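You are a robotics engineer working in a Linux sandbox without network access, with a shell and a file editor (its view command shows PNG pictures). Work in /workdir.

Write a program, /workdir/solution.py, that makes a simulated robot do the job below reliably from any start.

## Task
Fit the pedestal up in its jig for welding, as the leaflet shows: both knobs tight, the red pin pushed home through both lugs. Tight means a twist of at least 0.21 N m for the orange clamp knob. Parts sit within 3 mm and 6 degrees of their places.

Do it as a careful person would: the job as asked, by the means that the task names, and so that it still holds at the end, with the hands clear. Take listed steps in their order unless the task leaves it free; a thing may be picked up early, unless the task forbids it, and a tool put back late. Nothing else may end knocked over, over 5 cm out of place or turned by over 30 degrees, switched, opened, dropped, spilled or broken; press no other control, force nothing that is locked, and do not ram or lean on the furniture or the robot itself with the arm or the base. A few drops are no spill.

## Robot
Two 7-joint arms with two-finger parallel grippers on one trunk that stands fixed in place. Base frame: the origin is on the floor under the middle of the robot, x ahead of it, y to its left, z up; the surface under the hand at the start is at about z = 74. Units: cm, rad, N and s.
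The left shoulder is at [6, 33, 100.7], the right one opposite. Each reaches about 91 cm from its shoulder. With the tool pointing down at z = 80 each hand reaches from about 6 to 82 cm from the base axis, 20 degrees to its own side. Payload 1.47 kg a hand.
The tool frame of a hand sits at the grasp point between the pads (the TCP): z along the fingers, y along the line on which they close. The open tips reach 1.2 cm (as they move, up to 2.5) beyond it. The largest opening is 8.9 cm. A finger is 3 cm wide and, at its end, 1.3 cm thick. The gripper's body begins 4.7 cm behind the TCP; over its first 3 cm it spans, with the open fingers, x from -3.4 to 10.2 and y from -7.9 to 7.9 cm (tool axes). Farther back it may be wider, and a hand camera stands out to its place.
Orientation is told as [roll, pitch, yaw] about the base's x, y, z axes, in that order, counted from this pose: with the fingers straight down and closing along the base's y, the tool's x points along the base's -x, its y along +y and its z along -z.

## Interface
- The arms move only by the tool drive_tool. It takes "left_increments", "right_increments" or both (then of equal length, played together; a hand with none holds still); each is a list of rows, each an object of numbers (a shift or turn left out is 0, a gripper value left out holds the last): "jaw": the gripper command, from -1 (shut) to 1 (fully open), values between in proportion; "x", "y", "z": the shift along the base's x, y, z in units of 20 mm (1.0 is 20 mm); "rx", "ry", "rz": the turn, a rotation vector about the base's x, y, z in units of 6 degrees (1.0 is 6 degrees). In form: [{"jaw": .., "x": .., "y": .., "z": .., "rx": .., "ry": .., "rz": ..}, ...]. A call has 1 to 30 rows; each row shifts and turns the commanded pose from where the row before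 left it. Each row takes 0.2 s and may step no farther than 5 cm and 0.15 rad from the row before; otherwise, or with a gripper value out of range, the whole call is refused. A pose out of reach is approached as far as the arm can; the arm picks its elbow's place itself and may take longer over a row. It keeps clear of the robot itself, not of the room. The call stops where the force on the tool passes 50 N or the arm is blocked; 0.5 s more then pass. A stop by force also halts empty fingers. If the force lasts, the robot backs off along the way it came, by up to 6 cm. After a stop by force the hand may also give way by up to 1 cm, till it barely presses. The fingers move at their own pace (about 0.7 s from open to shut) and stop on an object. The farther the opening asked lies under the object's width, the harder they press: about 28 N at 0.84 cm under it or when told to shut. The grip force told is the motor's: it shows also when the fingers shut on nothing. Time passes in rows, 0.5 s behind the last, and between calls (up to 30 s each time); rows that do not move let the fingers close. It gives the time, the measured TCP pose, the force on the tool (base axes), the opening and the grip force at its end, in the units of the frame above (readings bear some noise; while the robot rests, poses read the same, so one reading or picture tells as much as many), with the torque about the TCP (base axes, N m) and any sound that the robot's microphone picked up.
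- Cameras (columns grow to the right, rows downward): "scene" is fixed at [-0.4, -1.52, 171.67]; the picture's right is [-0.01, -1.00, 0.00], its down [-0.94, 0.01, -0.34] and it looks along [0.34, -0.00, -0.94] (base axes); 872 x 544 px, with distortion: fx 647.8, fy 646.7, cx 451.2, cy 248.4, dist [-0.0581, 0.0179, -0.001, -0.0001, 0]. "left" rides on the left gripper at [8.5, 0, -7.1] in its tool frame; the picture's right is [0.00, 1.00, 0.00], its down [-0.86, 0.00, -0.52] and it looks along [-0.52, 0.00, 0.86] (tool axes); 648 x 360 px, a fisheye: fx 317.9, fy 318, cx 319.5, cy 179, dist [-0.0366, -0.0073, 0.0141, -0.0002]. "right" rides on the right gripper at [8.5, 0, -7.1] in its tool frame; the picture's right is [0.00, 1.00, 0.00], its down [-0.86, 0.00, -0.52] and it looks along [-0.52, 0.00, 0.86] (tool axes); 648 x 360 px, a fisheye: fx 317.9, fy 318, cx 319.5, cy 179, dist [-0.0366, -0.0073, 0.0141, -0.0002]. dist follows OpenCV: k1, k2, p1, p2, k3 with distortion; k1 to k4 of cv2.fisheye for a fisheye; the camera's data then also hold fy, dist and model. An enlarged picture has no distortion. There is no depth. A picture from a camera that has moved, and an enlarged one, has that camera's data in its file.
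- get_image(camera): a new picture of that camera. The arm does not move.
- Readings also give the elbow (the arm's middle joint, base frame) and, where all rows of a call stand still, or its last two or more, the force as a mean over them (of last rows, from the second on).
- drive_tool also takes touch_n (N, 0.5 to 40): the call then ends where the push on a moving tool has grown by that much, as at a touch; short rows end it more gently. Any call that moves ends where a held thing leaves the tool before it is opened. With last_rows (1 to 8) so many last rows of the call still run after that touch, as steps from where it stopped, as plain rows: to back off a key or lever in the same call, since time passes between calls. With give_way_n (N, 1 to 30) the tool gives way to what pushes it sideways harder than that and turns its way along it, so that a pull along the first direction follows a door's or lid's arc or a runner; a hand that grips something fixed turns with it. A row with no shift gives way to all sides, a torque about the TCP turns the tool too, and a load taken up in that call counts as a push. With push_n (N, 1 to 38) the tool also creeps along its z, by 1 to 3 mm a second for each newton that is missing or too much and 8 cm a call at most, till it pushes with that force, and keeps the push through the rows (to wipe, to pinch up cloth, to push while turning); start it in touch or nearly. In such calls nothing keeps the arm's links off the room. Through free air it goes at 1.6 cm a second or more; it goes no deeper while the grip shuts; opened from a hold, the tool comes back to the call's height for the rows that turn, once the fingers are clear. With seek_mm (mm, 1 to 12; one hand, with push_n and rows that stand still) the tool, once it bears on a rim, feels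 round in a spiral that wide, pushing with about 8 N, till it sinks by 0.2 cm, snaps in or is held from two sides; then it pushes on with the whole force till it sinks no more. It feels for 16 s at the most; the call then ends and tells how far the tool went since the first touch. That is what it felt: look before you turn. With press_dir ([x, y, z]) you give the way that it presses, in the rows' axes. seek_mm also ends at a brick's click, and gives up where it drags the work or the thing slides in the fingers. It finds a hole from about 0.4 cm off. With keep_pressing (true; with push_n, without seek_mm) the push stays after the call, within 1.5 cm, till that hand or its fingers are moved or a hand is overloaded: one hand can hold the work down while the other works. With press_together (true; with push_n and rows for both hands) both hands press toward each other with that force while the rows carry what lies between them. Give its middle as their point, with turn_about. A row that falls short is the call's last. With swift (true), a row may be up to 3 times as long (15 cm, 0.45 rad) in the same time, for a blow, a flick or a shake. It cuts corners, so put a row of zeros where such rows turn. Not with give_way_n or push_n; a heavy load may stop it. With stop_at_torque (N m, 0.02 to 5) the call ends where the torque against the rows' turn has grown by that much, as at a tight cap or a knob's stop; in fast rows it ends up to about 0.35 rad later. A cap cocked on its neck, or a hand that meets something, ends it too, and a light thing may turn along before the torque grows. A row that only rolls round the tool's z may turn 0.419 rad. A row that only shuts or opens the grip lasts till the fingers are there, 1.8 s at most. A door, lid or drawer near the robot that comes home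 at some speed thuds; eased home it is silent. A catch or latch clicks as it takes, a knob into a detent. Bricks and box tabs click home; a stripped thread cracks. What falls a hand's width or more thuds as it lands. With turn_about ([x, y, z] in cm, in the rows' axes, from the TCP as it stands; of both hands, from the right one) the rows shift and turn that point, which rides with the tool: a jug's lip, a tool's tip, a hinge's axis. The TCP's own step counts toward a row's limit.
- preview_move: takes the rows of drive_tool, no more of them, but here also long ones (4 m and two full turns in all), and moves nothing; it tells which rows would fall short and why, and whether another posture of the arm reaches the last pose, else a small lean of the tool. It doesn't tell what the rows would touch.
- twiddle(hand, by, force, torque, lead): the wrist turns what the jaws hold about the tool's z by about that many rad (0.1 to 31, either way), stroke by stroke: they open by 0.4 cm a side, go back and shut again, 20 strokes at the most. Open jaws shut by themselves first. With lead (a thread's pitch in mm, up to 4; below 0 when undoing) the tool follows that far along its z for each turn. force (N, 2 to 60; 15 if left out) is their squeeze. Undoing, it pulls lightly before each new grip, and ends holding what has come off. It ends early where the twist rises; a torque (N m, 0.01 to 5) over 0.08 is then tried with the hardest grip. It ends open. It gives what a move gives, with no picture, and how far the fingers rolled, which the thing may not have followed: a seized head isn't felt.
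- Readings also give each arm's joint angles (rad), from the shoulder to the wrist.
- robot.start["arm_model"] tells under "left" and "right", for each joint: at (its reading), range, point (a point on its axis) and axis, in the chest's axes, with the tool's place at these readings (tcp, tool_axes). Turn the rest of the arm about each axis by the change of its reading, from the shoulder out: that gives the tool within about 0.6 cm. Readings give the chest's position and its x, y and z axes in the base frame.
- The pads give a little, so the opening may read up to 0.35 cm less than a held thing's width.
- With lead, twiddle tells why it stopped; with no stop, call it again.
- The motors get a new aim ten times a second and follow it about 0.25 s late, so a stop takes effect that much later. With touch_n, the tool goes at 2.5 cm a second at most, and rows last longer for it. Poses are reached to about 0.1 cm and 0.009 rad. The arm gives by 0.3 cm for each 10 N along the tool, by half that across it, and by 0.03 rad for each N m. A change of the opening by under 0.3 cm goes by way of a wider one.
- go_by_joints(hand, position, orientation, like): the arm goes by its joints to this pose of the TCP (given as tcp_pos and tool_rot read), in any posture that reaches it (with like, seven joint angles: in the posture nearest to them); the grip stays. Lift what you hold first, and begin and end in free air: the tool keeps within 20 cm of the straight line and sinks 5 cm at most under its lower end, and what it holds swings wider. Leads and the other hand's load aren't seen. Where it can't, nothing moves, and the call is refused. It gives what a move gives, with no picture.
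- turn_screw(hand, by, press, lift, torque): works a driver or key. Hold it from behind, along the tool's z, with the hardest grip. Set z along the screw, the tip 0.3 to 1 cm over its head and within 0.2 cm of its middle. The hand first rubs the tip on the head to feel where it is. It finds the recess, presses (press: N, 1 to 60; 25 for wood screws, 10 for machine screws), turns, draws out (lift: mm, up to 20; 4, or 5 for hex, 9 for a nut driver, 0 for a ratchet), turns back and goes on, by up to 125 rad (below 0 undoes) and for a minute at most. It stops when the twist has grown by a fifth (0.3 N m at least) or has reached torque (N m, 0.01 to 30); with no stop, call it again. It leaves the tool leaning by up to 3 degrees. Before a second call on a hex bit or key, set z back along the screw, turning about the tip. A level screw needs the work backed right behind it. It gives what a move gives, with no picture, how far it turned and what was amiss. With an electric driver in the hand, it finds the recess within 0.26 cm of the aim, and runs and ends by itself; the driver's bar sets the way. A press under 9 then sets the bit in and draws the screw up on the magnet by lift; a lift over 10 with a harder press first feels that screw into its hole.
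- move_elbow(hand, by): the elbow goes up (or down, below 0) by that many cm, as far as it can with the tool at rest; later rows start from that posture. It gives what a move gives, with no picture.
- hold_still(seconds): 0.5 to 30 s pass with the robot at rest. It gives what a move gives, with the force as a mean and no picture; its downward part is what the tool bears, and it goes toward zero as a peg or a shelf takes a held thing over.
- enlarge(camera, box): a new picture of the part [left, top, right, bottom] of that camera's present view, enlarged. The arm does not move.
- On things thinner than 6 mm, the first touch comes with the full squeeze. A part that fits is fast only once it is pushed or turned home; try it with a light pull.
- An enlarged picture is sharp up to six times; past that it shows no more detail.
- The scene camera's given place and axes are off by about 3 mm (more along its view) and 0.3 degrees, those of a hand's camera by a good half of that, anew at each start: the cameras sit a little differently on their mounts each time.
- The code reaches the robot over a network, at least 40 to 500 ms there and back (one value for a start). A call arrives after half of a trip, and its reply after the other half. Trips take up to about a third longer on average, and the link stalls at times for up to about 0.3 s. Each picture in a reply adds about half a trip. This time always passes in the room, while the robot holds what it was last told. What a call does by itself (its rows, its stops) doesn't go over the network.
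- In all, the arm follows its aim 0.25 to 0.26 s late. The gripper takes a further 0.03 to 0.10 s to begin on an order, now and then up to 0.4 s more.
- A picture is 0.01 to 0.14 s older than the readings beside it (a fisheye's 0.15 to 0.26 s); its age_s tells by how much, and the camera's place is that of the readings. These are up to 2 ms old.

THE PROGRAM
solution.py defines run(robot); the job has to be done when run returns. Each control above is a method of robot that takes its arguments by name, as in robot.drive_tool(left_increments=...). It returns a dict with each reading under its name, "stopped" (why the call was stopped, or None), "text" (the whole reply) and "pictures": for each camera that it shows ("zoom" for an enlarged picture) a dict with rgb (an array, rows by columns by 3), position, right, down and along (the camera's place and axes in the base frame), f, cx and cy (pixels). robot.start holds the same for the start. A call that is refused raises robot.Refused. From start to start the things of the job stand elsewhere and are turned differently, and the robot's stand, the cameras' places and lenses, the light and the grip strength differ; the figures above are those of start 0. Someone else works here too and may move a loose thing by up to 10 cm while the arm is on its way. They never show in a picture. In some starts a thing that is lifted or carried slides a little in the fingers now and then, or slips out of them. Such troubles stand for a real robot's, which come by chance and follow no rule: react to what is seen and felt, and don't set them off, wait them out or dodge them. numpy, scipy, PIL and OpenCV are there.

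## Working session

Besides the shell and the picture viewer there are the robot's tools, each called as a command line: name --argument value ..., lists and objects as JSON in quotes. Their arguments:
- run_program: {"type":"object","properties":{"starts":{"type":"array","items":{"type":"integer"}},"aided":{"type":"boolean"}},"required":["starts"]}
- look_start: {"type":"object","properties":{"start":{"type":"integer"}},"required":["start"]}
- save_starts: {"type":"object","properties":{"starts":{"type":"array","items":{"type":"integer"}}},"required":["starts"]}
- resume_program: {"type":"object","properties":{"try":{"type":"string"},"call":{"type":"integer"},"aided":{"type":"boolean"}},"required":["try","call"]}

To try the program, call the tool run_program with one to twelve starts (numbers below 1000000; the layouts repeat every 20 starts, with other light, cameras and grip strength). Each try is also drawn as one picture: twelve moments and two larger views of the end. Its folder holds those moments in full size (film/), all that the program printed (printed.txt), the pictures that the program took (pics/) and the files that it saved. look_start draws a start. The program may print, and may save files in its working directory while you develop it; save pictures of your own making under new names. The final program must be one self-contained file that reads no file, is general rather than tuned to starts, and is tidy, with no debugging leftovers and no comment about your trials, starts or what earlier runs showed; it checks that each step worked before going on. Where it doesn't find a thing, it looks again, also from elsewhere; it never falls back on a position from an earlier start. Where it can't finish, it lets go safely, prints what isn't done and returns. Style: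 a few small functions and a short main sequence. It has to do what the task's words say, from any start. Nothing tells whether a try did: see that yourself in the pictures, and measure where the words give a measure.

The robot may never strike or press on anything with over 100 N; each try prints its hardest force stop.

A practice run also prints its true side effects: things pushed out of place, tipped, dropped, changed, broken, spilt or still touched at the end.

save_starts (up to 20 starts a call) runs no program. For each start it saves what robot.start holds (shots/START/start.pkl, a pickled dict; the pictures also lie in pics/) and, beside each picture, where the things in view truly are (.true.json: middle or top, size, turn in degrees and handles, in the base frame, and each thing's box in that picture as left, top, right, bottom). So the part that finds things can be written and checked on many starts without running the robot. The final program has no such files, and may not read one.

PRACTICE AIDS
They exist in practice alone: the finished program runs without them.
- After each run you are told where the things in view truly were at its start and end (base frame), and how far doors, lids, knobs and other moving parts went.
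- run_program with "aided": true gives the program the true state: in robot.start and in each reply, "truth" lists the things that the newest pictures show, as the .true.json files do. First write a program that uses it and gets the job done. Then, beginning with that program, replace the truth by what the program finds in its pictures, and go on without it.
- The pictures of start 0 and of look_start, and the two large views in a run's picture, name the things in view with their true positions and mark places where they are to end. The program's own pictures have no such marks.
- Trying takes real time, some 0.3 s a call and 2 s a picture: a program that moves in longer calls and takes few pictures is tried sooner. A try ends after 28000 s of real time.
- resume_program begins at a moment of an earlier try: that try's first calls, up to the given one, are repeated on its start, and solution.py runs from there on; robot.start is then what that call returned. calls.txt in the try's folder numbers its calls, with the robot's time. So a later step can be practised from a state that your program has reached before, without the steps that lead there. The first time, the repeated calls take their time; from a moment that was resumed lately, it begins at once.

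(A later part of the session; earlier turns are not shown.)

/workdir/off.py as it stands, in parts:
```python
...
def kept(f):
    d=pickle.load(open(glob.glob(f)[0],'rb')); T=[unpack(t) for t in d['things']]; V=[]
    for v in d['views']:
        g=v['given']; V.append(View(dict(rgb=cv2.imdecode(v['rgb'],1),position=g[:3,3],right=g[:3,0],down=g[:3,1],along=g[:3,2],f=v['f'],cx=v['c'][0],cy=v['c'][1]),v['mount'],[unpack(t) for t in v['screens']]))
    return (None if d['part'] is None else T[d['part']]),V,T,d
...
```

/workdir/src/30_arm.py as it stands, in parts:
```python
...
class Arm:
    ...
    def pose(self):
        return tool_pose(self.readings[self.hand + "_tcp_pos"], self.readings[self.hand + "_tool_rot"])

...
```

```bash
cd /workdir && cat src/20_vision.py src/30_arm.py
```

```text
# ---------------------------------------------------------------- fitting shapes to pictures

def camera_pose(picture):
    return frame(picture["position"], np.array([picture[k] for k in ("right", "down", "along")]).T)


class View:
    """An undistorted picture. mount is the camera's correction, shared by all its pictures."""

    def __init__(self, picture, mount, screens=()):
        self.rgb, self.mount, self.screens = picture["rgb"], mount, list(screens)
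        self.given = camera_pose(picture)
        self.focal, self.centre = picture["f"], np.array([picture["cx"], picture["cy"]])
        image = cv2.GaussianBlur(np.log(self.rgb.astype(np.float32) + 30), (0, 0), 0.7)
        gx, gy = (cv2.Scharr(image, cv2.CV_32F, *order, scale=1 / 32) for order in ((1, 0), (0, 1)))
        self.gradient = np.dstack([(gx * gx - gy * gy).mean(2), (2 * gx * gy).mean(2)])

    def pose(self):
        return self.given @ self.mount

    def eye(self):
        return self.pose()[:3, 3]

    def project(self, points):
        local = transform(inverse(self.pose()), points)
        depth = np.maximum(local[..., 2], 0.1)
        return local[..., :2] / depth[..., None] * self.focal + self.centre, depth

    def ray(self, pixels):
        flat = (np.asarray(pixels) - self.centre) / self.focal
        return unit(np.concatenate([flat, np.ones_like(flat[..., :1])], -1) @ self.pose()[:3, :3].T)

    def on_level(self, pixels, z):
        rays = self.ray(pixels)
        return self.eye() + rays * (z - self.eye()[2]) / np.minimum(rays[..., 2:], -0.05)

    def contains(self, pixels, border=3):
        return ((pixels > border) & (pixels < np.array(self.rgb.shape[1::-1]) - 1 - border)).all(-1)

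    def contour(self, thing, screens=()):
        """The thing's edge points in this picture: place, pixel, depth and normal in the picture."""
        points, directions = thing.outline(self.eye(), self.screens + list(screens))
        pixels, depth = self.project(points)
        along = self.project(points + 0.01 * directions)[0] - pixels
        keep = self.contains(pixels) & (np.linalg.norm(along, axis=1) > 0.002 * self.focal / depth)
        return points[keep], pixels[keep], depth[keep], unit(along[keep])[:, ::-1] * (1, -1)

    def strength(self, pixels, normals):
        """How strong an edge with these normals is at these pixels (one row of pixels for each normal)."""
        field = cv2.remap(self.gradient, pixels.astype(np.float32), None, cv2.INTER_LINEAR)
        nx, ny = normals.T[..., None]
        return np.sqrt(np.maximum(field[..., 0] * (nx * nx - ny * ny) + field[..., 1] * 2 * nx * ny, 0))

    def match(self, thing, reach, screens=()):
        """For each edge point: its place, the normal of the plane through eye and edge, the gap (cm) to the
        likeliest edge in the picture, that edge's weight, and the size of a pixel there."""
        points, pixels, depth, normals = self.contour(thing, screens)
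        if not len(points):
            return points, points, depth, depth, depth
        size = depth / self.focal
        spread = np.hypot(reach / size, 0.7)
        step = max(0.5, np.median(spread) / 25)
        steps = np.arange(-1, 1.001, 1 / math.ceil(2.5 * spread.max() / step)) * 2.5 * spread.max()
        profile = self.strength(pixels[:, None] + normals[:, None] * steps[:, None], normals)
        before, here, after = profile[:, :-2], profile[:, 1:-1], profile[:, 2:]
        weight = ((here > before) & (here >= after)) * here ** 2 / (here ** 2 + FAINT_EDGE ** 2)
        best = np.argmax(weight * here ** 0.25 * np.exp(-0.5 * (steps[1:-1] / spread[:, None]) ** 2), 1)
        before, here, after, weight = (a[np.arange(len(best)), best] for a in (before, here, after, weight))
        gap = steps[1:-1][best] + (steps[1] - steps[0]) * (after - before) / (2 * (2 * here - before - after) + 1e-9)
        slant = ((pixels - self.centre) * normals).sum(1) / self.focal
        return points, np.c_[normals, -slant] @ self.pose()[:3, :3].T, gap * size, weight, size


FAINT_EDGE = 0.015
ANY_POSE = (3, 3, 3, 0.4, 0.4, 0.4)
ON_TABLE = (3, 3, 0.02, 1e-4, 1e-4, 0.2)


def narrowing(reach):
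    return [max(reach * 0.7 ** k, 0.03) for k in range(3 + math.ceil(math.log(0.03 / reach, 0.7)))]


def edge_equations(view, thing, reach, screens):
    """Weighted linear equations for the thing's and for the camera's step, and the gaps that they should close."""
    points, planes, gaps, weight, size = view.match(thing, reach, screens)
    weight = np.sqrt(weight / (1 + (gaps / np.hypot(0.7 * reach, 0.4 * size)) ** 2) ** 2) / np.hypot(0.1, 2 * size)
    blocks = []
    for pose in (thing.pose, view.pose()):
        normals, arms = planes @ pose[:3, :3], transform(inverse(pose), points)
        blocks.append(np.c_[normals, np.cross(arms, normals)] * weight[:, None])
    return blocks[0], -blocks[1], gaps * weight


def fit(thing, views, reach, freedom=ANY_POSE, screens=(), expected=None):
    """Moves the thing onto the edges within reach, held to the expected pose with these standard deviations.
    Returns its support."""
    expected = thing.pose if expected is None else expected
    prior = np.diag(1 / np.asarray(freedom, float))
    for scale in narrowing(reach):
        rows, _, gaps = map(np.concatenate, zip(*[edge_equations(v, thing, scale, screens) for v in views]))
        rows, gaps = np.vstack([rows, prior]), np.r_[gaps, prior @ offset(thing.pose, expected)]
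        thing.pose = thing.pose @ twist(np.linalg.solve(rows.T @ rows, rows.T @ gaps))
    return support(thing, views, screens)


def support(thing, views, screens=()):
    """The share of the thing's edges in sight that the pictures confirm."""
    _, _, gaps, weight, size = map(np.concatenate, zip(*[view.match(thing, 0.03, screens) for view in views]))
    return (weight * np.exp(-0.5 * (gaps / np.hypot(0.04, 0.7 * size)) ** 2)).sum() / max(len(gaps), 40)


def calibrate(sights, mounts, screens=()):
    """Refines the cameras' mounts together with the poses of the things. sights: (thing, freedom, views)."""
    mounts = list(mounts)
    deviations = np.concatenate([freedom for _, freedom, _ in sights] + [[0.2] * 3 + [0.004] * 3] * len(mounts))
    for scale in narrowing(0.25) + [0.03] * 3:
        matrix = np.diag(1 / deviations ** 2)
        vector = matrix @ np.concatenate([np.zeros(6 * len(sights))] + [offset(m, np.eye(4)) for m in mounts])
        for k, (thing, _, views) in enumerate(sights):
            for view in views:
                camera = len(sights) + [m is view.mount for m in mounts].index(True)
                of_thing, of_camera, gaps = edge_equations(view, thing, scale, screens)
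                rows = np.zeros((len(gaps), len(deviations)))
                rows[:, 6 * k:6 * k + 6], rows[:, 6 * camera:6 * camera + 6] = of_thing, of_camera
                matrix, vector = matrix + rows.T @ rows, vector + rows.T @ gaps
        steps = np.linalg.solve(matrix, vector).reshape(-1, 6)
        for (thing, _, _), step in zip(sights, steps):
            thing.pose = thing.pose @ twist(step)
        for mount, step in zip(mounts, steps[len(sights):]):
            mount[:] = mount @ twist(step)


# ---------------------------------------------------------------- the arms

OPEN = 8.9


def tip_reach(width):
    """How far the fingertips stand beyond the TCP at this opening."""
    return float(np.interp(width, (0, 2, 4, 5.8, 7, OPEN), (2.46, 2.54, 2.40, 2.15, 1.89, 1.22)))


def surface(prism, spacing):
    axes = [np.linspace(a, b, math.ceil((b - a) / spacing) + 1) for a, b in zip(prism.low, prism.high)]
    points = np.array(list(itertools.product(*axes)))
    return points[np.abs(prism.distance(points)) < 0.01]


@functools.lru_cache(None)
def gripper(width):
    """The gripper's shape in the tool frame, points on it, and the room that each point needs."""
    tip, inner = tip_reach(width), width / 2
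    steps = [(0.7, 0.3, 0), (1.05, 0.75, 0.3), (1.35, 4.0, 0.75), (2.8, tip + 4.7, 4.0)]
    fingers = [block((-1.6, min(s * inner, s * (inner + thick)), tip - top),
                     (1.6, max(s * inner, s * (inner + thick)), tip - bottom))
               for thick, top, bottom in steps for s in BOTH]
    body = [block((-2.2, -7.9, -12), (2.2, 7.9, -4.7)), block((-3.4, -4, -12), (3.4, 4, -4.7)),
            block((-6, -4.5, -24), (6, 4.5, -10)), block((6, -1.8, -13), (10.6, 1.8, -5.3))]
    fine, coarse = np.vstack([surface(p, 0.6) for p in fingers]), np.vstack([surface(p, 2.0) for p in body])
    return Shape(*fingers, *body), np.vstack([fine, coarse]), np.r_[[0.05] * len(fine), [1.0] * len(coarse)]


def line(start, goal, step, spin=0.0):
    """Poses from start to goal, at most step apart, with a further roll of spin about the tool's z."""
    way = offset(start, goal)
    roll = way[3:] + spin * Z
    count = max(1, math.ceil(max(np.linalg.norm(way[:3]) / step, np.linalg.norm(roll) / min(0.12, step / 12))))
    return [start @ twist(way * k / count) @ turn(Z, spin * k / count) for k in range(1, count + 1)]


class Arm:
    """An arm with its gripper and camera. All arms share one dict of the latest readings.

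    The tool lands with some scatter about its command; aim is the pose about which it lands at present.
    """

    def __init__(self, robot, readings, hand):
        self.robot, self.readings, self.hand = robot, readings, hand
        self.side = 1 if hand == "left" else -1
        model, chest = readings["arm_model"][hand], frame(readings["chest position"], np.array(readings["chest axes"]).T)
        self.zero, (self.lowest, self.highest) = np.array(model["at"]), np.array(model["range"]).T
        self.pivots, self.axes = transform(chest, model["point"]), unit(np.array(model["axis"]) @ chest[:3, :3].T)
        self.zero_pose = chest @ frame(model["tcp"], np.array(model["tool_axes"]).T)
        self.lens = readings["pictures"][hand]
        self.camera, self.mount = inverse(self.pose) @ camera_pose(self.lens), np.eye(4)
        self.aim, self.load, self.grip = self.pose, None, None

    @property
    def pose(self):
        return tool_pose(self.readings[self.hand + "_tcp_pos"], self.readings[self.hand + "_tool_rot"])

    @property
    def width(self):
        return self.readings[self.hand + "_width"]

    @property
    def joints(self):
        return np.array(self.readings[self.hand + "_joint angles"])

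    def body(self):
        return Thing("gripper", self.pose, gripper(round(self.width, 1))[0])

    def chain(self, joints):
        """The tool's pose and the joints' pivots and axes at these angles."""
        moved, pivots, axes = np.eye(4), [], []
        for pivot, axis, angle in zip(self.pivots, self.axes, joints - self.zero):
            pivots.append(transform(moved, pivot))
            axes.append(moved[:3, :3] @ axis)
            turned = rotation(axis * angle)
            moved = moved @ frame(pivot - turned @ pivot, turned)
        return moved @ self.zero_pose, np.array(pivots), np.array(axes)

    def solve(self, pose):
        """Joint angles with the elbow up that reach the pose well within their ranges, or None."""
        joints, free = np.array([0, 0, 0, 1.9, 0, 1.2, 0]), [0, 1, 3, 4, 5, 6]
        for _ in range(25):
            tool, pivots, axes = self.chain(joints)
            error = np.r_[(pose - tool)[:3, 3] / 30, rotation_vector(pose[:3, :3] @ tool[:3, :3].T)]
            if np.linalg.norm(error) < 0.003:
                joints[6] = math.remainder(joints[6], 2 * math.pi)
                within = (joints > self.lowest + 0.1).all() and (joints < self.highest - 0.1).all()
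                return joints if within and joints[3] > 0.55 else None
            jacobian = np.c_[np.cross(axes, tool[:3, 3] - pivots) / 30, axes].T[:, free]
            step = jacobian.T @ np.linalg.solve(jacobian @ jacobian.T + 0.001 * np.eye(6), error)
            joints[free] += step * min(1, 0.7 / np.abs(step).max())
        return None

    def links(self, joints):
        """Points along the middle of the arm's links."""
        pivots = self.chain(joints)[1]
        return np.vstack([np.linspace(a, b, 5) for a, b in zip(pivots[1:], pivots[2:])])

    def call(self, control, **arguments):
        reply = getattr(self.robot, control)(**arguments)
        self.readings.update(reply)
        if control in ("go_by_joints", "twiddle"):
            self.aim = self.pose
        return reply

    def rows(self, poses):
        steps = [np.r_[(b - a)[:3, 3] / 2, rotation_vector(b[:3, :3] @ a[:3, :3].T) / math.radians(6)]
                 for a, b in zip([self.aim] + poses, poses)]
        return [dict(zip(("x", "y", "z", "rx", "ry", "rz"), step.tolist())) for step in steps]

    def can_follow(self, poses):
        rows = self.rows(poses[::-math.ceil(len(poses) / 30)][::-1])
        text = self.call("preview_move", **{self.hand + "_increments": rows})["text"]
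        note("preview", self.hand, text[:200])
        return "fall short" not in text

    def spin_needed(self, goal):
        """The full turn to add to the shortest way to the goal, so that the last joint stays in its range."""
        joints = self.solve(goal)
        if joints is None:
            return 0
        swings, turns = -self.side * (joints - self.joints)[[0, 2]], -self.side * (joints - self.joints)[6]
        return 2 * math.pi * round((turns - swings.sum() - offset(self.aim, goal)[5]) / (2 * math.pi))

    def drive(self, poses, **options):
        """Drives through the poses. Returns why the arm was stopped, or None."""
        rows, stopped = self.rows(poses), None
        while rows and not stopped:
            stopped = self.call("drive_tool", **{self.hand + "_increments": rows[:30]}, **options)["stopped"]
            rows = rows[30:]
        if stopped:
            way = unit((poses[-1] - self.aim)[:3, 3])
            self.aim = frame(way * (way @ (self.pose - self.aim)[:3, 3])) @ self.aim
        else:
            self.aim = poses[-1] @ twist(0.35 * offset(poses[-1], self.pose))
        note("drive", self.hand, len(poses), offset(self.aim, self.pose), stopped and stopped[:70])
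        if mismatch(self.aim, self.pose) > 0.6:
            self.aim = self.pose
        self.check_load()
        return stopped

    def move(self, goal, step=2.0, **options):
        return self.drive(line(self.aim, goal, step), **options)

    def set_opening(self, width):
        self.call("drive_tool", **{self.hand + "_increments": [{"jaw": min(2 * width / OPEN - 1, 1.0)}]})

    def check_load(self):
        if self.load:
            self.load.pose = self.pose @ inverse(self.grip.pose)
            if self.width < max(self.grip.width - 0.6, self.grip.width / 2):
                part, self.load = self.load, None
                raise Dropped(f"the {part.kind} slipped out of the fingers")

    def look(self, point, radius, screens=()):
        """An enlarged picture of what lies within radius of the point."""
        self.call("hold_still", seconds=0.5)
        self.check_load()
        local = transform(inverse(self.pose @ self.camera), point)
        middle = unit(local[:2]) * angle_between(local, Z) * self.lens["f"] + (self.lens["cx"], self.lens["cy"])
        half = max(math.atan(radius / np.linalg.norm(local)) * self.lens["f"], 54)
        box = np.clip([middle - half, middle + half], 0, self.lens["rgb"].shape[1::-1]).astype(int)
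        if (box[1] - box[0]).min() < 20:
            raise Trouble("the place to look at is outside the picture")
        picture = self.call("enlarge", camera=self.hand, box=box.ravel().tolist())["pictures"]["zoom"]
        return View(picture, self.mount, screens)
```

```bash
cd /workdir && cat src/40_cell.py src/50_search.py src/60_grips.py
```

```text
# ---------------------------------------------------------------- moving about the cell

LINK_RADIUS = 6.0


class Cell:
    """The arms and all that is known to be on the table."""

    def __init__(self, robot):
        readings = dict(robot.start)
        self.arms = [Arm(robot, readings, hand) for hand in ("right", "left")]
        self.things, self.jig = [], None

    def other(self, arm):
        return self.arms[arm is self.arms[0]]

    def fitted(self, kind):
        return [thing for thing in self.things if thing.kind == kind and thing.place is not None]

    def loose(self, kind):
        return [thing for thing in self.things if thing.kind == kind and thing.place is None]

    def is_clear(self, points, room, ignore=None):
        return (points[:, 2] - room > TABLE_Z).all() and \
            not any(thing.touches(points, room) for thing in self.things if thing is not ignore)

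    def hand_is_clear(self, pose, width, ignore=None, least=0.0):
        _, points, room = gripper(round(width, 1))
        return self.is_clear(transform(pose, points), np.maximum(room, least), ignore)

    def posture(self, arm, pose):
        """Joint angles that reach the pose with the links clear of the room, or None."""
        joints = arm.solve(pose)
        if joints is not None and abs(joints[6]) < 2.8 and self.is_clear(arm.links(joints), LINK_RADIUS + 1):
            return joints
        return None

    def look(self, arm, point, radius):
        view = arm.look(point, radius)
        view.screens = [each.body() for each in self.arms]
        return view


def passes(cell, arm, pose):
    """Whether the hand and its load have room at this pose on their way."""
    if arm.load:
        points = transform(pose @ inverse(arm.grip.pose), arm.load.shape.edges[::2, :3])
        if not cell.is_clear(points, 1.0, arm.load):
            return False
    return cell.hand_is_clear(pose, arm.width, arm.load, 1.0)


def route(cell, arm, goal):
    """The lowest free way up, across and down to the goal, or None if the arm can follow none."""
    spin, lowest = arm.spin_needed(goal), min(arm.aim[2, 3], goal[2, 3])
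    for height in lowest + np.array([0, 1.5, 3, 5, 7, 10, 14, 20, 28]):
        ends = [shift(z=max(height - pose[2, 3], 0)) @ pose for pose in (arm.aim, goal)]
        if all(passes(cell, arm, pose) for pose in line(*ends, 1.5, spin)[:-1]):
            legs = [line(arm.aim, ends[0], 2.0), line(*ends, 3.5, spin), line(ends[1], goal, 2.0)]
            poses = [pose for leg in legs for pose in leg + leg[-1:] * (len(leg) > 1)]
            return poses if arm.can_follow(poses) else None
    return None


def try_travel(cell, arm, goal, other_busy=False):
    """Takes the tool to the goal, after parking the other arm if that is in the way. False if there is no way."""
    other, poses = cell.other(arm), route(cell, arm, goal)
    if not poses and not (other_busy or other.load) and mismatch(other.pose, parking(other)) > 1:
        park(cell, other)
        poses = route(cell, arm, goal)
    if not poses:
        return False
    stopped = arm.drive(poses)
    note("travel", arm.hand, goal[:3, 3], len(poses), arm.joints, stopped)
    if stopped or mismatch(arm.pose, goal) > 1:
        note(arm.readings["text"])
        raise Trouble(f"the {arm.hand} arm did not arrive")
    return True


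def travel(cell, arm, goal):
    if not try_travel(cell, arm, goal):
        raise Trouble(f"the {arm.hand} arm finds no free way")


def parking(arm, z=120):
    return tool_pose((42, 36 * arm.side, z), (0, 0, math.pi))


def straighten(arm, pose):
    """Goes to a pose in free air in the elbow-up posture that the planning assumes."""
    arm.call("go_by_joints", hand=arm.hand, position=pose[:3, 3].tolist(), orientation=tool_angles(pose),
             like=arm.solve(pose).tolist())


def park(cell, arm):
    if try_travel(cell, arm, parking(arm), other_busy=True):
        straighten(arm, parking(arm))


def viewpoint(arm, point, heading, slant, distance):
    """The tool pose from which the camera sees the point along this heading, slant from the vertical."""
    off_axis = np.clip(slant, 0.25, 0.5)
    target = arm.camera[:3, 3] + distance * np.array([-math.sin(off_axis), 0, math.cos(off_axis)])
    return tool_pose(point, (0, off_axis - slant, heading)) @ frame(-target)


def go_to_view(cell, arm, point, heading, slant, distance, other_busy=False):
    """Goes to the free viewpoint whose heading is nearest to the one asked for."""
    for change in sorted(np.arange(-3.0, 3.1, 0.25), key=abs):
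        pose = viewpoint(arm, point, heading + change, slant, distance)
        if cell.posture(arm, pose) is not None and passes(cell, arm, pose) \
                and (mismatch(arm.pose, pose) < 1 or try_travel(cell, arm, pose, other_busy)):
            return
    raise Trouble(f"the {arm.hand} camera has no view of the place")


def go_and_look(cell, arm, point, radius, heading, slant=0.5, distance=26.0):
    go_to_view(cell, arm, point, heading, slant, distance)
    return cell.look(arm, point, radius)


# ---------------------------------------------------------------- finding things

def survey(cell):
    right, left = cell.arms
    for arm in (left, right):
        straighten(arm, parking(arm, 112))
    stations = [(left, 24, -QUARTER, 0.2), (left, 4, -QUARTER, 0.2), (right, -18, -QUARTER, 0.2), (right, -42, -QUARTER, 0.4)]
    views = [go_and_look(cell, arm, (44, y, TABLE_Z), 27, heading, slant, 46.0) for arm, y, heading, slant in stations]
    keep(cell, "survey", None, views)
    find_all(cell, views)
    views = [go_and_look(cell, arm, cell.jig.pose[:3, 3], 13, heading, slant, 30.0) for arm in (right, left)
             for heading, slant in ((-arm.side * 0.8, 0.75), (-arm.side * 2.2, 0.3), (arm.side * 2.2, 0.45), (arm.side * 0.9, 0.3))]
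    fit(cell.jig, views, 0.4, ON_TABLE, cell.things)
    calibrate([(cell.jig, ON_TABLE, views)], [arm.mount for arm in cell.arms], cell.things)
    note("jig", cell.jig.pose[:3, 3], support(cell.jig, views, cell.things), *[offset(np.eye(4), arm.mount) for arm in cell.arms])
    keep(cell, "jig", cell.jig, views)


# ---------------------------------------------------------------- choosing a grip

Grip = namedtuple("Grip", "pose width cost")
Grasp = namedtuple("Grasp", "arm grip tool")
GAP = 0.9
APPROACH = 5.0


def grip_at(tips, approach, closing, width, cost=0.0, lean=0.0, roll=0.0):
    """The grip whose shut fingertips have their middle at tips, all in the part's frame."""
    axes = np.c_[np.cross(closing, approach), closing, approach]
    pose = frame(tips, axes) @ turn(Y, lean) @ turn(X, roll) @ shift(z=-tip_reach(width))
    return Grip(pose, width, cost + 3 * abs(lean) + 8 * abs(roll))


def spread(step, count):
    return [k * step for k in range(-count, count + 1)]


@functools.lru_cache(None)
def grips(kind):
    """The grips with which a part can be put into its place."""
    if kind in ("foot plate", "top plate"):
        return [grip_at((x, 0, z), -Z, Y, 5.8, 0.3 * abs(x) + cost, lean, roll)
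                for x in spread(1.0, 5 if kind == "foot plate" else 3) for lean in spread(0.2, 1)
                for roll in spread(0.1, 1) for z, cost in ((-0.55, 0), (-0.35, 0.2), (-0.23, 0.4), (-0.1, 1.8))]
    if kind == "knob":
        return [grip_at((0, 0, z), -Z, Y, 3.15, cost) for z, cost in ((1.0, 0), (1.7, 0.5), (2.2, 1))]
    if kind == "pin":
        return [grip_at((x, 0, 1.75), X, Y, 2.35, cost) for x, cost in ((1.2, 0), (0.7, 0.5))]
    if kind == "rib":
        return [grip_at((0, 2.4, 0), -Y, X, 5.8)]
    thickness, level = (0.5, 2.8) if kind == "web" else (0.6, 1.6)
    return [grip_at((0, level, 0), -Y, Z, thickness)]


def grip_is_clear(cell, part, tool, width):
    """Whether the fingers can come in along their axis and shut."""
    opened = [(tool @ shift(z=-back), width + GAP) for back in (0, 1, 2.5, APPROACH)]
    return all(cell.hand_is_clear(pose, opening, part) for pose, opening in opened + [(tool, width)])


def seating(cell, arm, part, grip, seat):
    """Of the part's alike poses in its seat, the one that suits the arm best with this grip, or None."""
    options = []
    for pose in (seat @ symmetry for symmetry in SYMMETRIES[part.kind]):
        tool = pose @ grip.pose
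        joints = cell.posture(arm, tool) if tool[2, 2] < -0.85 else None
        if joints is not None:
            options.append((abs(joints[6]) + 40 * (1 + tool[2, 2]), pose))
    for _, pose in sorted(options, key=lambda option: option[0]):
        if grip_is_clear(cell, part, pose @ grip.pose, grip.width):
            return pose
    return None


def grasps(cell, part, seat, arms):
    """The grasps of the part where it lies with which it can also be put into its seat, the best first."""
    options = []
    for grip, symmetry, aside in itertools.product(grips(part.kind), SYMMETRIES[part.kind], spread(0.27, 1)):
        tool = part.pose @ symmetry @ grip.pose @ shift(y=aside)
        for arm in arms if tool[2, 2] < -0.7 else ():
            awkward = 8 * (1 + tool[2, 2]) - 0.15 * tool[:3, 0] @ arm.aim[:3, 0] + 1.5 * (arm.hand == "left")
            options.append((grip.cost + 3 * abs(aside) + awkward, Grasp(arm, grip, tool)))
    for _, (arm, grip, tool) in sorted(options, key=lambda option: option[0]):
        if grip_is_clear(cell, part, tool, grip.width) \
                and all(cell.posture(arm, tool @ shift(z=-back)) is not None for back in (0, APPROACH)) \
                and seating(cell, arm, part, grip, seat) is not None:
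            yield Grasp(arm, grip, tool)


def go_over(cell, part, options):
    """Brings a hand over the first of the grasps that it can get to."""
    for grasp in itertools.islice(options, 30):
        if try_travel(cell, grasp.arm, grasp.tool @ shift(z=-APPROACH)):
            return grasp
    raise Trouble(f"there is no way to grasp the {part.kind}")
```

```bash
cd /workdir && cat src/70_job.py hooks.py build.py n.sh off.py show.py
```

```text
# ---------------------------------------------------------------- the job

DECK = 2 * PLATE + WEB_HEIGHT
PLACES = [("foot plate", shift(z=PLATE / 2)),
          *[("knob", shift(s * STUD_X, 0, PLATE)) for s in BOTH],
          *[("web", shift(0, s * WEB_Y, PLATE) @ STANDING) for s in BOTH],
          *[("rib", shift(s * RIB_X, 0, PLATE) @ ACROSS) for s in BOTH],
          ("top plate", shift(z=DECK - PLATE / 2)),
          *[("lug", shift(s * LUG_X, 0, DECK) @ ACROSS) for s in BOTH],
          ("pin", shift(-LUG_X - 0.3, 0, DECK + EYE_HEIGHT) @ turn(Y, -QUARTER))]
RESTS_ON = {"web": "foot plate", "rib": "web", "top plate": "web", "lug": "top plate", "pin": "lug"}
ENGAGEMENT = {"foot plate": STUD_HEIGHT, "knob": STUD_HEIGHT - PLATE, "web": TAB, "rib": WEB_HEIGHT,
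              "top plate": TAB, "lug": TAB, "pin": PIN_LENGTH}
SEEN = 0.45


def seat_for(cell, kind, place):
    """Where the part belongs, going by the measured poses of the parts that take it."""
    design = cell.jig.pose @ place
    errors = [offset(design, thing.pose @ inverse(thing.place) @ place) for thing in cell.fitted(RESTS_ON.get(kind))]
    return design @ twist(np.mean(errors, 0)) if errors else design


def backed_off(cell, kind, pose, distance):
    return frame(distance * (-cell.jig.pose[:3, 0] if kind == "pin" else Z)) @ pose


def heading_of(pose):
    return tool_angles(pose)[2]


def view_radius(part):
    return part.shape.radius + 1.0


def fit_at_rest(cell, part, views, reach):
    """Fits a loose part. One that lies about level is set level on what is under it. Returns its support."""
    seen = fit(part, views, reach, screens=cell.things)
    upward = part.pose[2, :3]
    vertical = np.abs(upward) == np.abs(upward).max()
    middle = frame(part.middle())
    level = middle @ frame(axes=tipping(part.pose[:3, :3] @ (upward * vertical), Z)) @ inverse(middle) @ part.pose
    points = transform(level, part.shape.edges[:, :3])
    if np.abs(points - part.points())[:, 2].max() > 0.17:
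        return seen
    rises = [rise for rise in np.arange(-0.6, 0.5, 0.02) if cell.is_clear(points + rise * Z, -0.12, part)]
    note("rise", rises[:1])
    if not rises or rises[0] == -0.6:
        return seen
    part.pose = shift(z=rises[0] + 0.11) @ level
    return fit(part, views, 0.15, np.r_[np.where(vertical, 0.01, 1), np.where(vertical, 0.2, 0.002)], cell.things)


def pick_up(cell, part, seat):
    grasp = next(grasps(cell, part, seat, cell.arms), None)
    if not grasp:
        raise Trouble(f"there is no way to grasp the {part.kind}")
    arm = grasp.arm
    arm.set_opening(OPEN)
    views = [go_and_look(cell, arm, part.middle(), view_radius(part) + 1, heading_of(grasp.tool) + 1.2, 0.6)]
    go_over(cell, part, grasps(cell, part, seat, [arm]))
    views.append(cell.look(arm, part.middle(), view_radius(part) + 1))
    seen = fit_at_rest(cell, part, views, 0.3)
    note("located", part.kind, part.middle(), seen)
    keep(cell, "pick", part, views)
    if seen < SEEN:
        raise Trouble(f"the {part.kind} is not where it was")
    grasp = go_over(cell, part, grasps(cell, part, seat, [arm]))
    note("grasp", arm.hand, grasp.grip.cost, tool_angles(grasp.tool))
    arm.set_opening(grasp.grip.width + GAP)
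    arm.move(grasp.tool @ shift(z=-3))
    stopped = arm.move(grasp.tool, 0.5, touch_n=6)
    note("down", offset(grasp.tool, arm.pose), stopped)
    arm.set_opening(max(grasp.grip.width - 1.0, 0))
    note("shut", arm.width, offset(grasp.tool, arm.pose))
    if abs(arm.width - grasp.grip.width) > 0.35:
        raise Trouble(f"the fingers missed the {part.kind}")
    error = offset(grasp.tool, arm.pose) * (1, 0, 1, 0, 1, 0)
    arm.load, arm.grip = part, grasp.grip._replace(pose=grasp.grip.pose @ twist(error))
    arm.move(shift(z=2.5) @ arm.aim, 0.7)
    return arm


def watch(cell, arm, part):
    """Pictures of the part from the hand that works and from the other one."""
    observer = cell.other(arm)
    go_to_view(cell, observer, transform(cell.jig.pose, (0, 0, 5)), -0.8 * observer.side, 0.95, 36.0, True)
    return [cell.look(each, part.middle(), view_radius(part) + 0.5) for each in (observer, arm)]


def measure_load(cell, arm):
    part = arm.load
    views = watch(cell, arm, part)
    axes, before = np.abs(arm.grip.pose[:3, :3]), part.pose
    freedom = np.r_[axes @ (0.5, 0.05, 0.5), axes @ (0.05, 0.15, 0.02)]
    seen = fit(part, views, 0.25, freedom, cell.things)
    note("in hand", part.kind, offset(before, part.pose), seen)
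    keep(cell, "held", part, views)
    arm.grip = arm.grip._replace(pose=inverse(part.pose) @ arm.pose)


def insert(cell, arm, seat):
    kind = arm.load.kind
    tool = seat @ arm.grip.pose
    depth = ENGAGEMENT[kind]
    for attempt in range(5):
        arm.move(backed_off(cell, kind, tool, depth + 0.6), 0.5)
        arm.move(backed_off(cell, kind, tool, depth + 0.25), 0.5)
        stopped = arm.move(backed_off(cell, kind, tool, -0.15), 0.25, touch_n=8)
        note("inserted", (arm.pose - tool)[:3, 3], stopped and stopped[:30], arm.readings[arm.hand + "_force"], arm.readings[arm.hand + "_ft_torque"])
        if np.linalg.norm((arm.pose - tool)[:3, 3]) < 0.25 or (kind == "knob" and attempt == 1):
            break


def tighten(arm):
    arm.load = None
    for _ in range(3):
        reply = arm.call("twiddle", hand=arm.hand, by=31.0, force=15.0, torque=0.3, lead=PITCH_MM)
        note("twiddle", reply["text"])


def fit_part(cell, kind, place):
    seat = seat_for(cell, kind, place)
    part = min(cell.loose(kind), key=lambda thing: np.linalg.norm(thing.middle() - seat[:3, 3]))
    arm = pick_up(cell, part, seat)
    alike = seating(cell, arm, part, arm.grip, seat)
    travel(cell, arm, backed_off(cell, kind, alike @ arm.grip.pose, ENGAGEMENT[kind] + 1.2))
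    measure_load(cell, arm)
    insert(cell, arm, alike)
    if kind == "knob":
        tighten(arm)
    arm.load = None
    arm.set_opening(arm.grip.width + GAP)
    arm.move(arm.aim @ shift(z=-APPROACH), 1.0)
    arm.set_opening(OPEN)
    part.pose, part.place = seat, place
    views = watch(cell, arm, part)
    seen = fit(part, views, 0.15, (0.2, 0.2, 0.2, 0.03, 0.03, 0.03), cell.things)
    note("placed", kind, offset(seat, part.pose), offset(cell.jig.pose @ place, part.pose), seen)
    keep(cell, "placed", part, views)


def run(robot):
    cell = Cell(robot)
    survey(cell)
    for kind, place in PLACES:
        fit_part(cell, kind, place)

# ======== development hooks (not part of the final program)
import pickle as _pk, time as _time, os as _os
np.set_printoptions(precision=3, suppress=True, linewidth=200)
_S = {"n": 0, "k": 0, "cell": None, "log": None}
def note(*a):
    c = _S["cell"]
    if _S["log"] is None: _S["log"] = open("notes.txt", "w")
    f = lambda x: ("%.3f" % x) if isinstance(x, float) else str(np.array(x)) if isinstance(x, (list, tuple, np.ndarray)) else str(x).replace("\n", " | ")
    print("#%d t%.0f c%.0f" % (_S["n"], c.arms[0].readings["t"] if c else 0, _time.process_time()), *map(f, a), file=_S["log"], flush=True)
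def _pack(t):
    return dict(kind=t.kind, pose=t.pose.copy(), place=t.place, box=None if t.kind in SHAPES else [(p.low, p.high) for p in t.shape.prisms])
def keep(cell, tag, part, views):
    _S["k"] += 1
    d = dict(tag=tag, call=_S["n"], part=cell.things.index(part) if part in cell.things else None, things=[_pack(t) for t in cell.things], truth=cell.arms[0].readings.get("truth"),
             views=[dict(rgb=cv2.imencode(".jpg", v.rgb, [1, 97, cv2.IMWRITE_JPEG_SAMPLING_FACTOR, cv2.IMWRITE_JPEG_SAMPLING_FACTOR_444])[1], given=v.given, mount=v.mount.copy(), f=v.focal, c=v.centre, screens=[_pack(t) for t in v.screens]) for v in views])
    _pk.dump(d, open("k%03d_%s_%s.pkl" % (_S["k"], tag, part.kind.split()[0] if part else ""), "wb"))
def checkpoint(cell, index):
    _pk.dump(dict(things=[_pack(t) for t in cell.things], mounts=[a.mount for a in cell.arms], start=_S["start"], index=index), open("state_%02d.pkl" % index, "wb")); note("checkpoint", index)
class _Counting:
    def __init__(s, robot): s.r = robot; s.start = robot.start; s.Refused = robot.Refused
    def __getattr__(s, name):
        def call(**k):
            r = getattr(s.r, name)(**k); _S["n"] += 1; return r
        return call
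_init = Cell.__init__
def _cell_init(self, robot):
    _init(self, robot); _S["cell"] = self
Cell.__init__ = _cell_init
def _truth_find_all(cell, views):
    T = {}
    for t in _S["truths"]:
        if all(np.abs(np.array(t["centre"]) - u["centre"]).max() > .3 for u in T.get(t["name"], [])): T.setdefault(t["name"], []).append(t)
    P = np.array(T["red gauge pin"][0]["centre"]); J = shift(P[0] - 3.4, P[1] + 24, TABLE_Z); Q = turn(Z, QUARTER)
    cell.jig = Thing("jig", J @ shift(z=PAD_Z) @ Q)
    cell.things = [cell.jig, Thing("tray", J @ shift(-.5, 24.5) @ Q), Thing("rack", J @ shift(15.5, 4.35) @ Q), Thing("pin rest", J @ shift(3.45, -22.8) @ Q),
                   Thing("wall", shift(y=P[1] - 20.7), Shape(block((-100, -50, 0), (200, 0, 200)), slab(1, 1, 1)))]
    for t in T.get("pedestal leaflet", []): cell.things.append(Thing("leaflet", shift(*t["centre"][:2], TABLE_Z) @ turn(Z, math.radians(t["yaw"] + 90)) @ shift(-9.25) @ STANDING))
    for y in (9, 21): cell.things.append(Thing("web", J @ shift(15.5, y, .95) @ Q @ STANDING))
    for y in (-.5, -5.5): cell.things.append(Thing("rib", J @ shift(15.5, y, .4) @ STANDING))
    for y in (-11, -16): cell.things.append(Thing("lug", J @ shift(15.5, y, .95) @ STANDING))
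    cell.things.append(Thing("pin", frame(P + [0, -2.2, 0]) @ STANDING @ Q))
    for t in T["orange clamp knob"]: cell.things.append(Thing("knob", shift(*t["centre"][:2], TABLE_Z)))
    for kind, name in (("foot plate", "long foot plate"), ("top plate", "short top plate")):
        t = T[name][0]; best = None
        for a in np.radians(range(0, 360, 45)):
            th = Thing(kind, frame(t["centre"]) @ turn([np.cos(a), np.sin(a), 0], math.radians(t["tilt"])) @ turn(Z, math.radians(t["yaw"]))); q = fit(th, views, .4)
            if best is None or q > best[0]: best = q, th
        cell.things.append(best[1]); note(kind, best[0], best[1].pose[:3, 3] - t["centre"])
if OPTIONS.get("truth"):
    find_all = _truth_find_all
    _look = Cell.look
    def _cell_look(self, arm, *a, **k):
        v = _look(self, arm, *a, **k); _S["truths"] += arm.readings.get("truth") or []; return v
    Cell.look = _cell_look
_run = run
def run(robot):
    import traceback
    robot = _Counting(robot); _S["truths"] = list(robot.start.get("truth") or [])
    try:
        if OPTIONS.get("resume"):
            st = _pk.load(open(OPTIONS["resume"], "rb")); now = robot.start; robot.start = st["start"]; _S["start"] = st["start"]; _S["n"] = OPTIONS["call"]
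            def _resumed(cell):
                cell.arms[0].readings.update({k: v for k, v in now.items() if k != "pictures"})
                for a, m in zip(cell.arms, st["mounts"]): a.mount[:] = m; a.aim = a.pose
                for d in st["things"]:
                    t = Thing(d["kind"], d["pose"], d["box"] and Shape(*[block(*b) for b in d["box"]], slab(1, 1, 1))); t.place = d["place"]; cell.things.append(t)
                    if t.kind == "jig": cell.jig = t
            globals()["survey"] = _resumed; del PLACES[OPTIONS.get("until", 99):]; del PLACES[:st["index"]]; _S["first"] = st["index"]
        else:
            _S["start"] = {k: v for k, v in robot.start.items() if k != "truth"}; del PLACES[OPTIONS.get("until", 99):]
        _fit_part = fit_part; count = [_S.get("first", 0)]
        def _fp(cell, *a):
            checkpoint(cell, count[0]); count[0] += 1
            return _fit_part(cell, *a)
        globals()["fit_part"] = _fp
        _run(robot); note("END")
    except Exception:
        note("EXC", traceback.format_exc()[-900:]); print(traceback.format_exc()[-300:])
"""build.py [final] [key=value ...]"""
import glob,re,sys
src=''.join(open(f).read() for f in sorted(glob.glob('/workdir/src/[0-9]*.py')))
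if 'final' in sys.argv:
    src=''.join(l for l in src.splitlines(True) if not re.match(r'\s*(note|keep)\(',l))
else:
    opt={a.split('=')[0]:eval(a.split('=')[1]) if a.split('=')[1][0].isdigit() and not a.startswith('run') else a.split('=')[1] for a in sys.argv[1:]}
    if 'run' in opt:
        d=glob.glob(f"/workdir/runs/{opt['run']}*")[0]; opt['resume']=f"{d}/state_{opt['part']:02d}.pkl"
        opt['call']=int([l for l in open(d+'/notes.txt') if l.rstrip().endswith(f"checkpoint {opt['part']}")][0].split()[0][1:]); print(d,opt['call'])
    src+=f'\nOPTIONS = {opt!r}\n'+open('/workdir/hooks.py').read()
open('/workdir/solution.py','w').write(src); compile(src,'solution.py','exec')
#!/bin/bash
# n.sh RUN [egrep-exclude]
for f in /workdir/runs/$1*/notes.txt; do echo "== $(basename $(dirname $f))"; grep -Ev " (${2:-drive|travel|checkpoint}) " $f | sed 's/  */ /g; s/\[ /[/g' | cut -c1-${3:-220}; done
import pickle,glob,time
from sheet import sheet as contact
exec(''.join(open(f).read() for f in sorted(glob.glob('/workdir/src/[0-9]*.py'))))
np.set_printoptions(precision=3,suppress=True,linewidth=170)
def draw(view,things,screens=(),up=1,crop=None):
    im=cv2.resize(view.rgb,None,fx=up,fy=up,interpolation=cv2.INTER_CUBIC)
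    allp=[]
    for t in things:
        p,px,d,n=view.contour(t,screens); _,_,g,w,s=view.match(t,.03,screens)
        ok=w*np.exp(-.5*(g/np.hypot(.04,.7*s))**2)>.5; allp.append(px)
        for (u,v),o in zip((px+.5)*up-.5,ok): cv2.circle(im,(int(u*16),int(v*16)),14,(0,255,0) if o else (255,0,255),-1,cv2.LINE_AA,4)
    if crop and len(allp[0]):
        p=np.vstack(allp)*up; c=(p.min(0)+p.max(0))/2; r=int((p.max(0)-p.min(0)).max()/2*crop)
        im=cv2.getRectSubPix(im,(2*r,2*r),tuple(map(float,c)))
    return im
def note(*a): pass
def keep(*a): pass
def unpack(d):
    t=Thing(d['kind'],d['pose'],d['box'] and Shape(*[block(*b) for b in d['box']],slab(.01,.01,.01))); t.place=d['place']; return t
def kept(f):
    d=pickle.load(open(glob.glob(f)[0],'rb')); T=[unpack(t) for t in d['things']]; V=[]
    for v in d['views']:
        g=v['given']; V.append(View(dict(rgb=cv2.imdecode(v['rgb'],1),position=g[:3,3],right=g[:3,0],down=g[:3,1],along=g[:3,2],f=v['f'],cx=v['c'][0],cy=v['c'][1]),v['mount'],[unpack(t) for t in v['screens']]))
    return (None if d['part'] is None else T[d['part']]),V,T,d
def fake_cell(T,start=2):
    class R: pass
    r=R(); r.start=pickle.load(open(f'/workdir/shots/{start}/start.pkl','rb')); c=Cell(r); c.things=T; c.jig=[t for t in T if t.kind=='jig'][0]; return c
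import sys
from off import *
ims=[]
for pat in sys.argv[2:]:
  for f in sorted(glob.glob(f'runs/{sys.argv[1]}*/k*{pat}*.pkl')):
    p,V,T,d=kept(f); print(f)
    ims+=[draw(v,[p] if p else [t for t in T if t.kind!='wall'],T) for v in V]
n=len(ims); cols=2 if n<=4 else 3 if n<=9 else 4 if n<=16 else 5; contact(ims,cols,min(648,1944//cols))
```

View /workdir/start0/pics/000_scene.png

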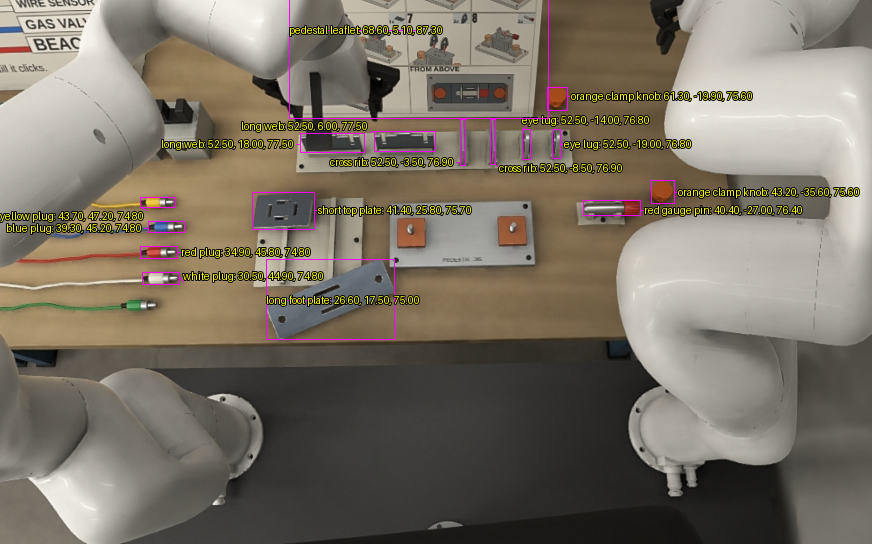

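```bash
cd /workdir && ls runs/ runs/014* my | head -80; cat sheet.py; ./n.sh 014 | tail -30
```

```text
my:
m.png
m2.png
scenes_0.png
scenes_12.png
scenes_16.png
scenes_4.png
scenes_8.png

runs/:
002_start2
003_start2
004_start2
005_start0
005_start13
005_start16
005_start7
006_start2
007_start2
008_start2
009_start2
010_start2
011_start2
012_start2
013_start2
014_start2

runs/014_start2:
calls.txt
film
film.png
k001_pick_top.pkl
notes.txt
pics
printed.txt
solution.py
state_07.pkl
import pickle,sys,numpy as np
from PIL import Image
def sheet(ims,cols,w,out='/workdir/my/m.png'):
    m=Image.new('RGB',(w*cols,w*((len(ims)+cols-1)//cols)))
    for k,a in enumerate(ims):
        i=Image.fromarray(a); i=i.resize((w,int(w*i.height/i.width)),Image.LANCZOS); m.paste(i,((k%cols)*w,(k//cols)*w))
    m.save(out)
== 014_start2
#313 t674 c1 preview right right hand would fall short: row 9, 10, 11, 12 (row 9: the arm would meet the other arm; short by 2.3 cm and 0.087 rad; no clear posture reaches the last pose from here; it does with the tool t
#314 t674 c2 preview left every row is in reach
#318 t685 c2 preview right every row is in reach
#322 t689 c2 preview right every row is in reach
#325 t695 c3 rise 0.130
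#325 t695 c4 located top plate [27.125 -6.733 74.351] 0.778
#326 t695 c5 preview right every row is in reach
#327 t699 c5 grasp right 3.400 [0.005 0.021 -1.498]
#330 t703 c5 down [-0.039 -0.053 0.024 -0. -0.005 0. ] None
#331 t704 c5 shut 0.020 [0.277 -0.088 -0.54 0.002 -0.007 0.001]
#331 t704 c5 EXC Traceback (most recent call last): | File "solution.py", line 1038, in run | _run(robot); note("END") | ~~~~^^^^^^^ | File "solution.py", line 959, in run | fit_part(cell, kind, place) | ~~~~~~~~^^^^^^^^
```

```bash
cd /workdir && python3 show.py 014 pick && python3 - <<'E'
from off import *
p,V,T,d=kept('runs/014*/k001*')
for t in T: print(t.kind, t.pose[:3,3], np.degrees(math.atan2(t.pose[1,0],t.pose[0,0])))
E
```

```text
runs/014_start2/k001_pick_top.pkl
jig [ 36.93  -12.925  76.288] 90.1354462578704
tray [36.5 11.5 74. ] 90.0
rack [52.5  -8.65 74.  ] 90.0
pin rest [ 40.45 -35.8   74.  ] 90.0
wall [  0. -57.   0.] 0.0
leaflet [62.063 -7.816 74.   ] -3.0000000000000004
web [ 38.358 -13.008  76.948] 89.79522557858027
web [ 35.536 -12.955  76.973] 90.26189888319931
rib [36.966 -9.551 76.891] 179.91835274899475
rib [ 36.944 -16.354  76.947] -179.94636387450615
lug [ 52.5  -24.    74.95] 0.0
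lug [ 52.5  -29.    74.95] 0.0
pin [ 40.4 -39.2  76.4] 45.0
knob [ 36.963 -20.963  76.853] 90.12796659281253
knob [36.943 -4.975 76.905] 90.11523971061423
foot plate [ 36.995 -12.955  76.629] 90.25236215828124
top plate [27.125 -6.733 74.351] -85.81965908121765
```

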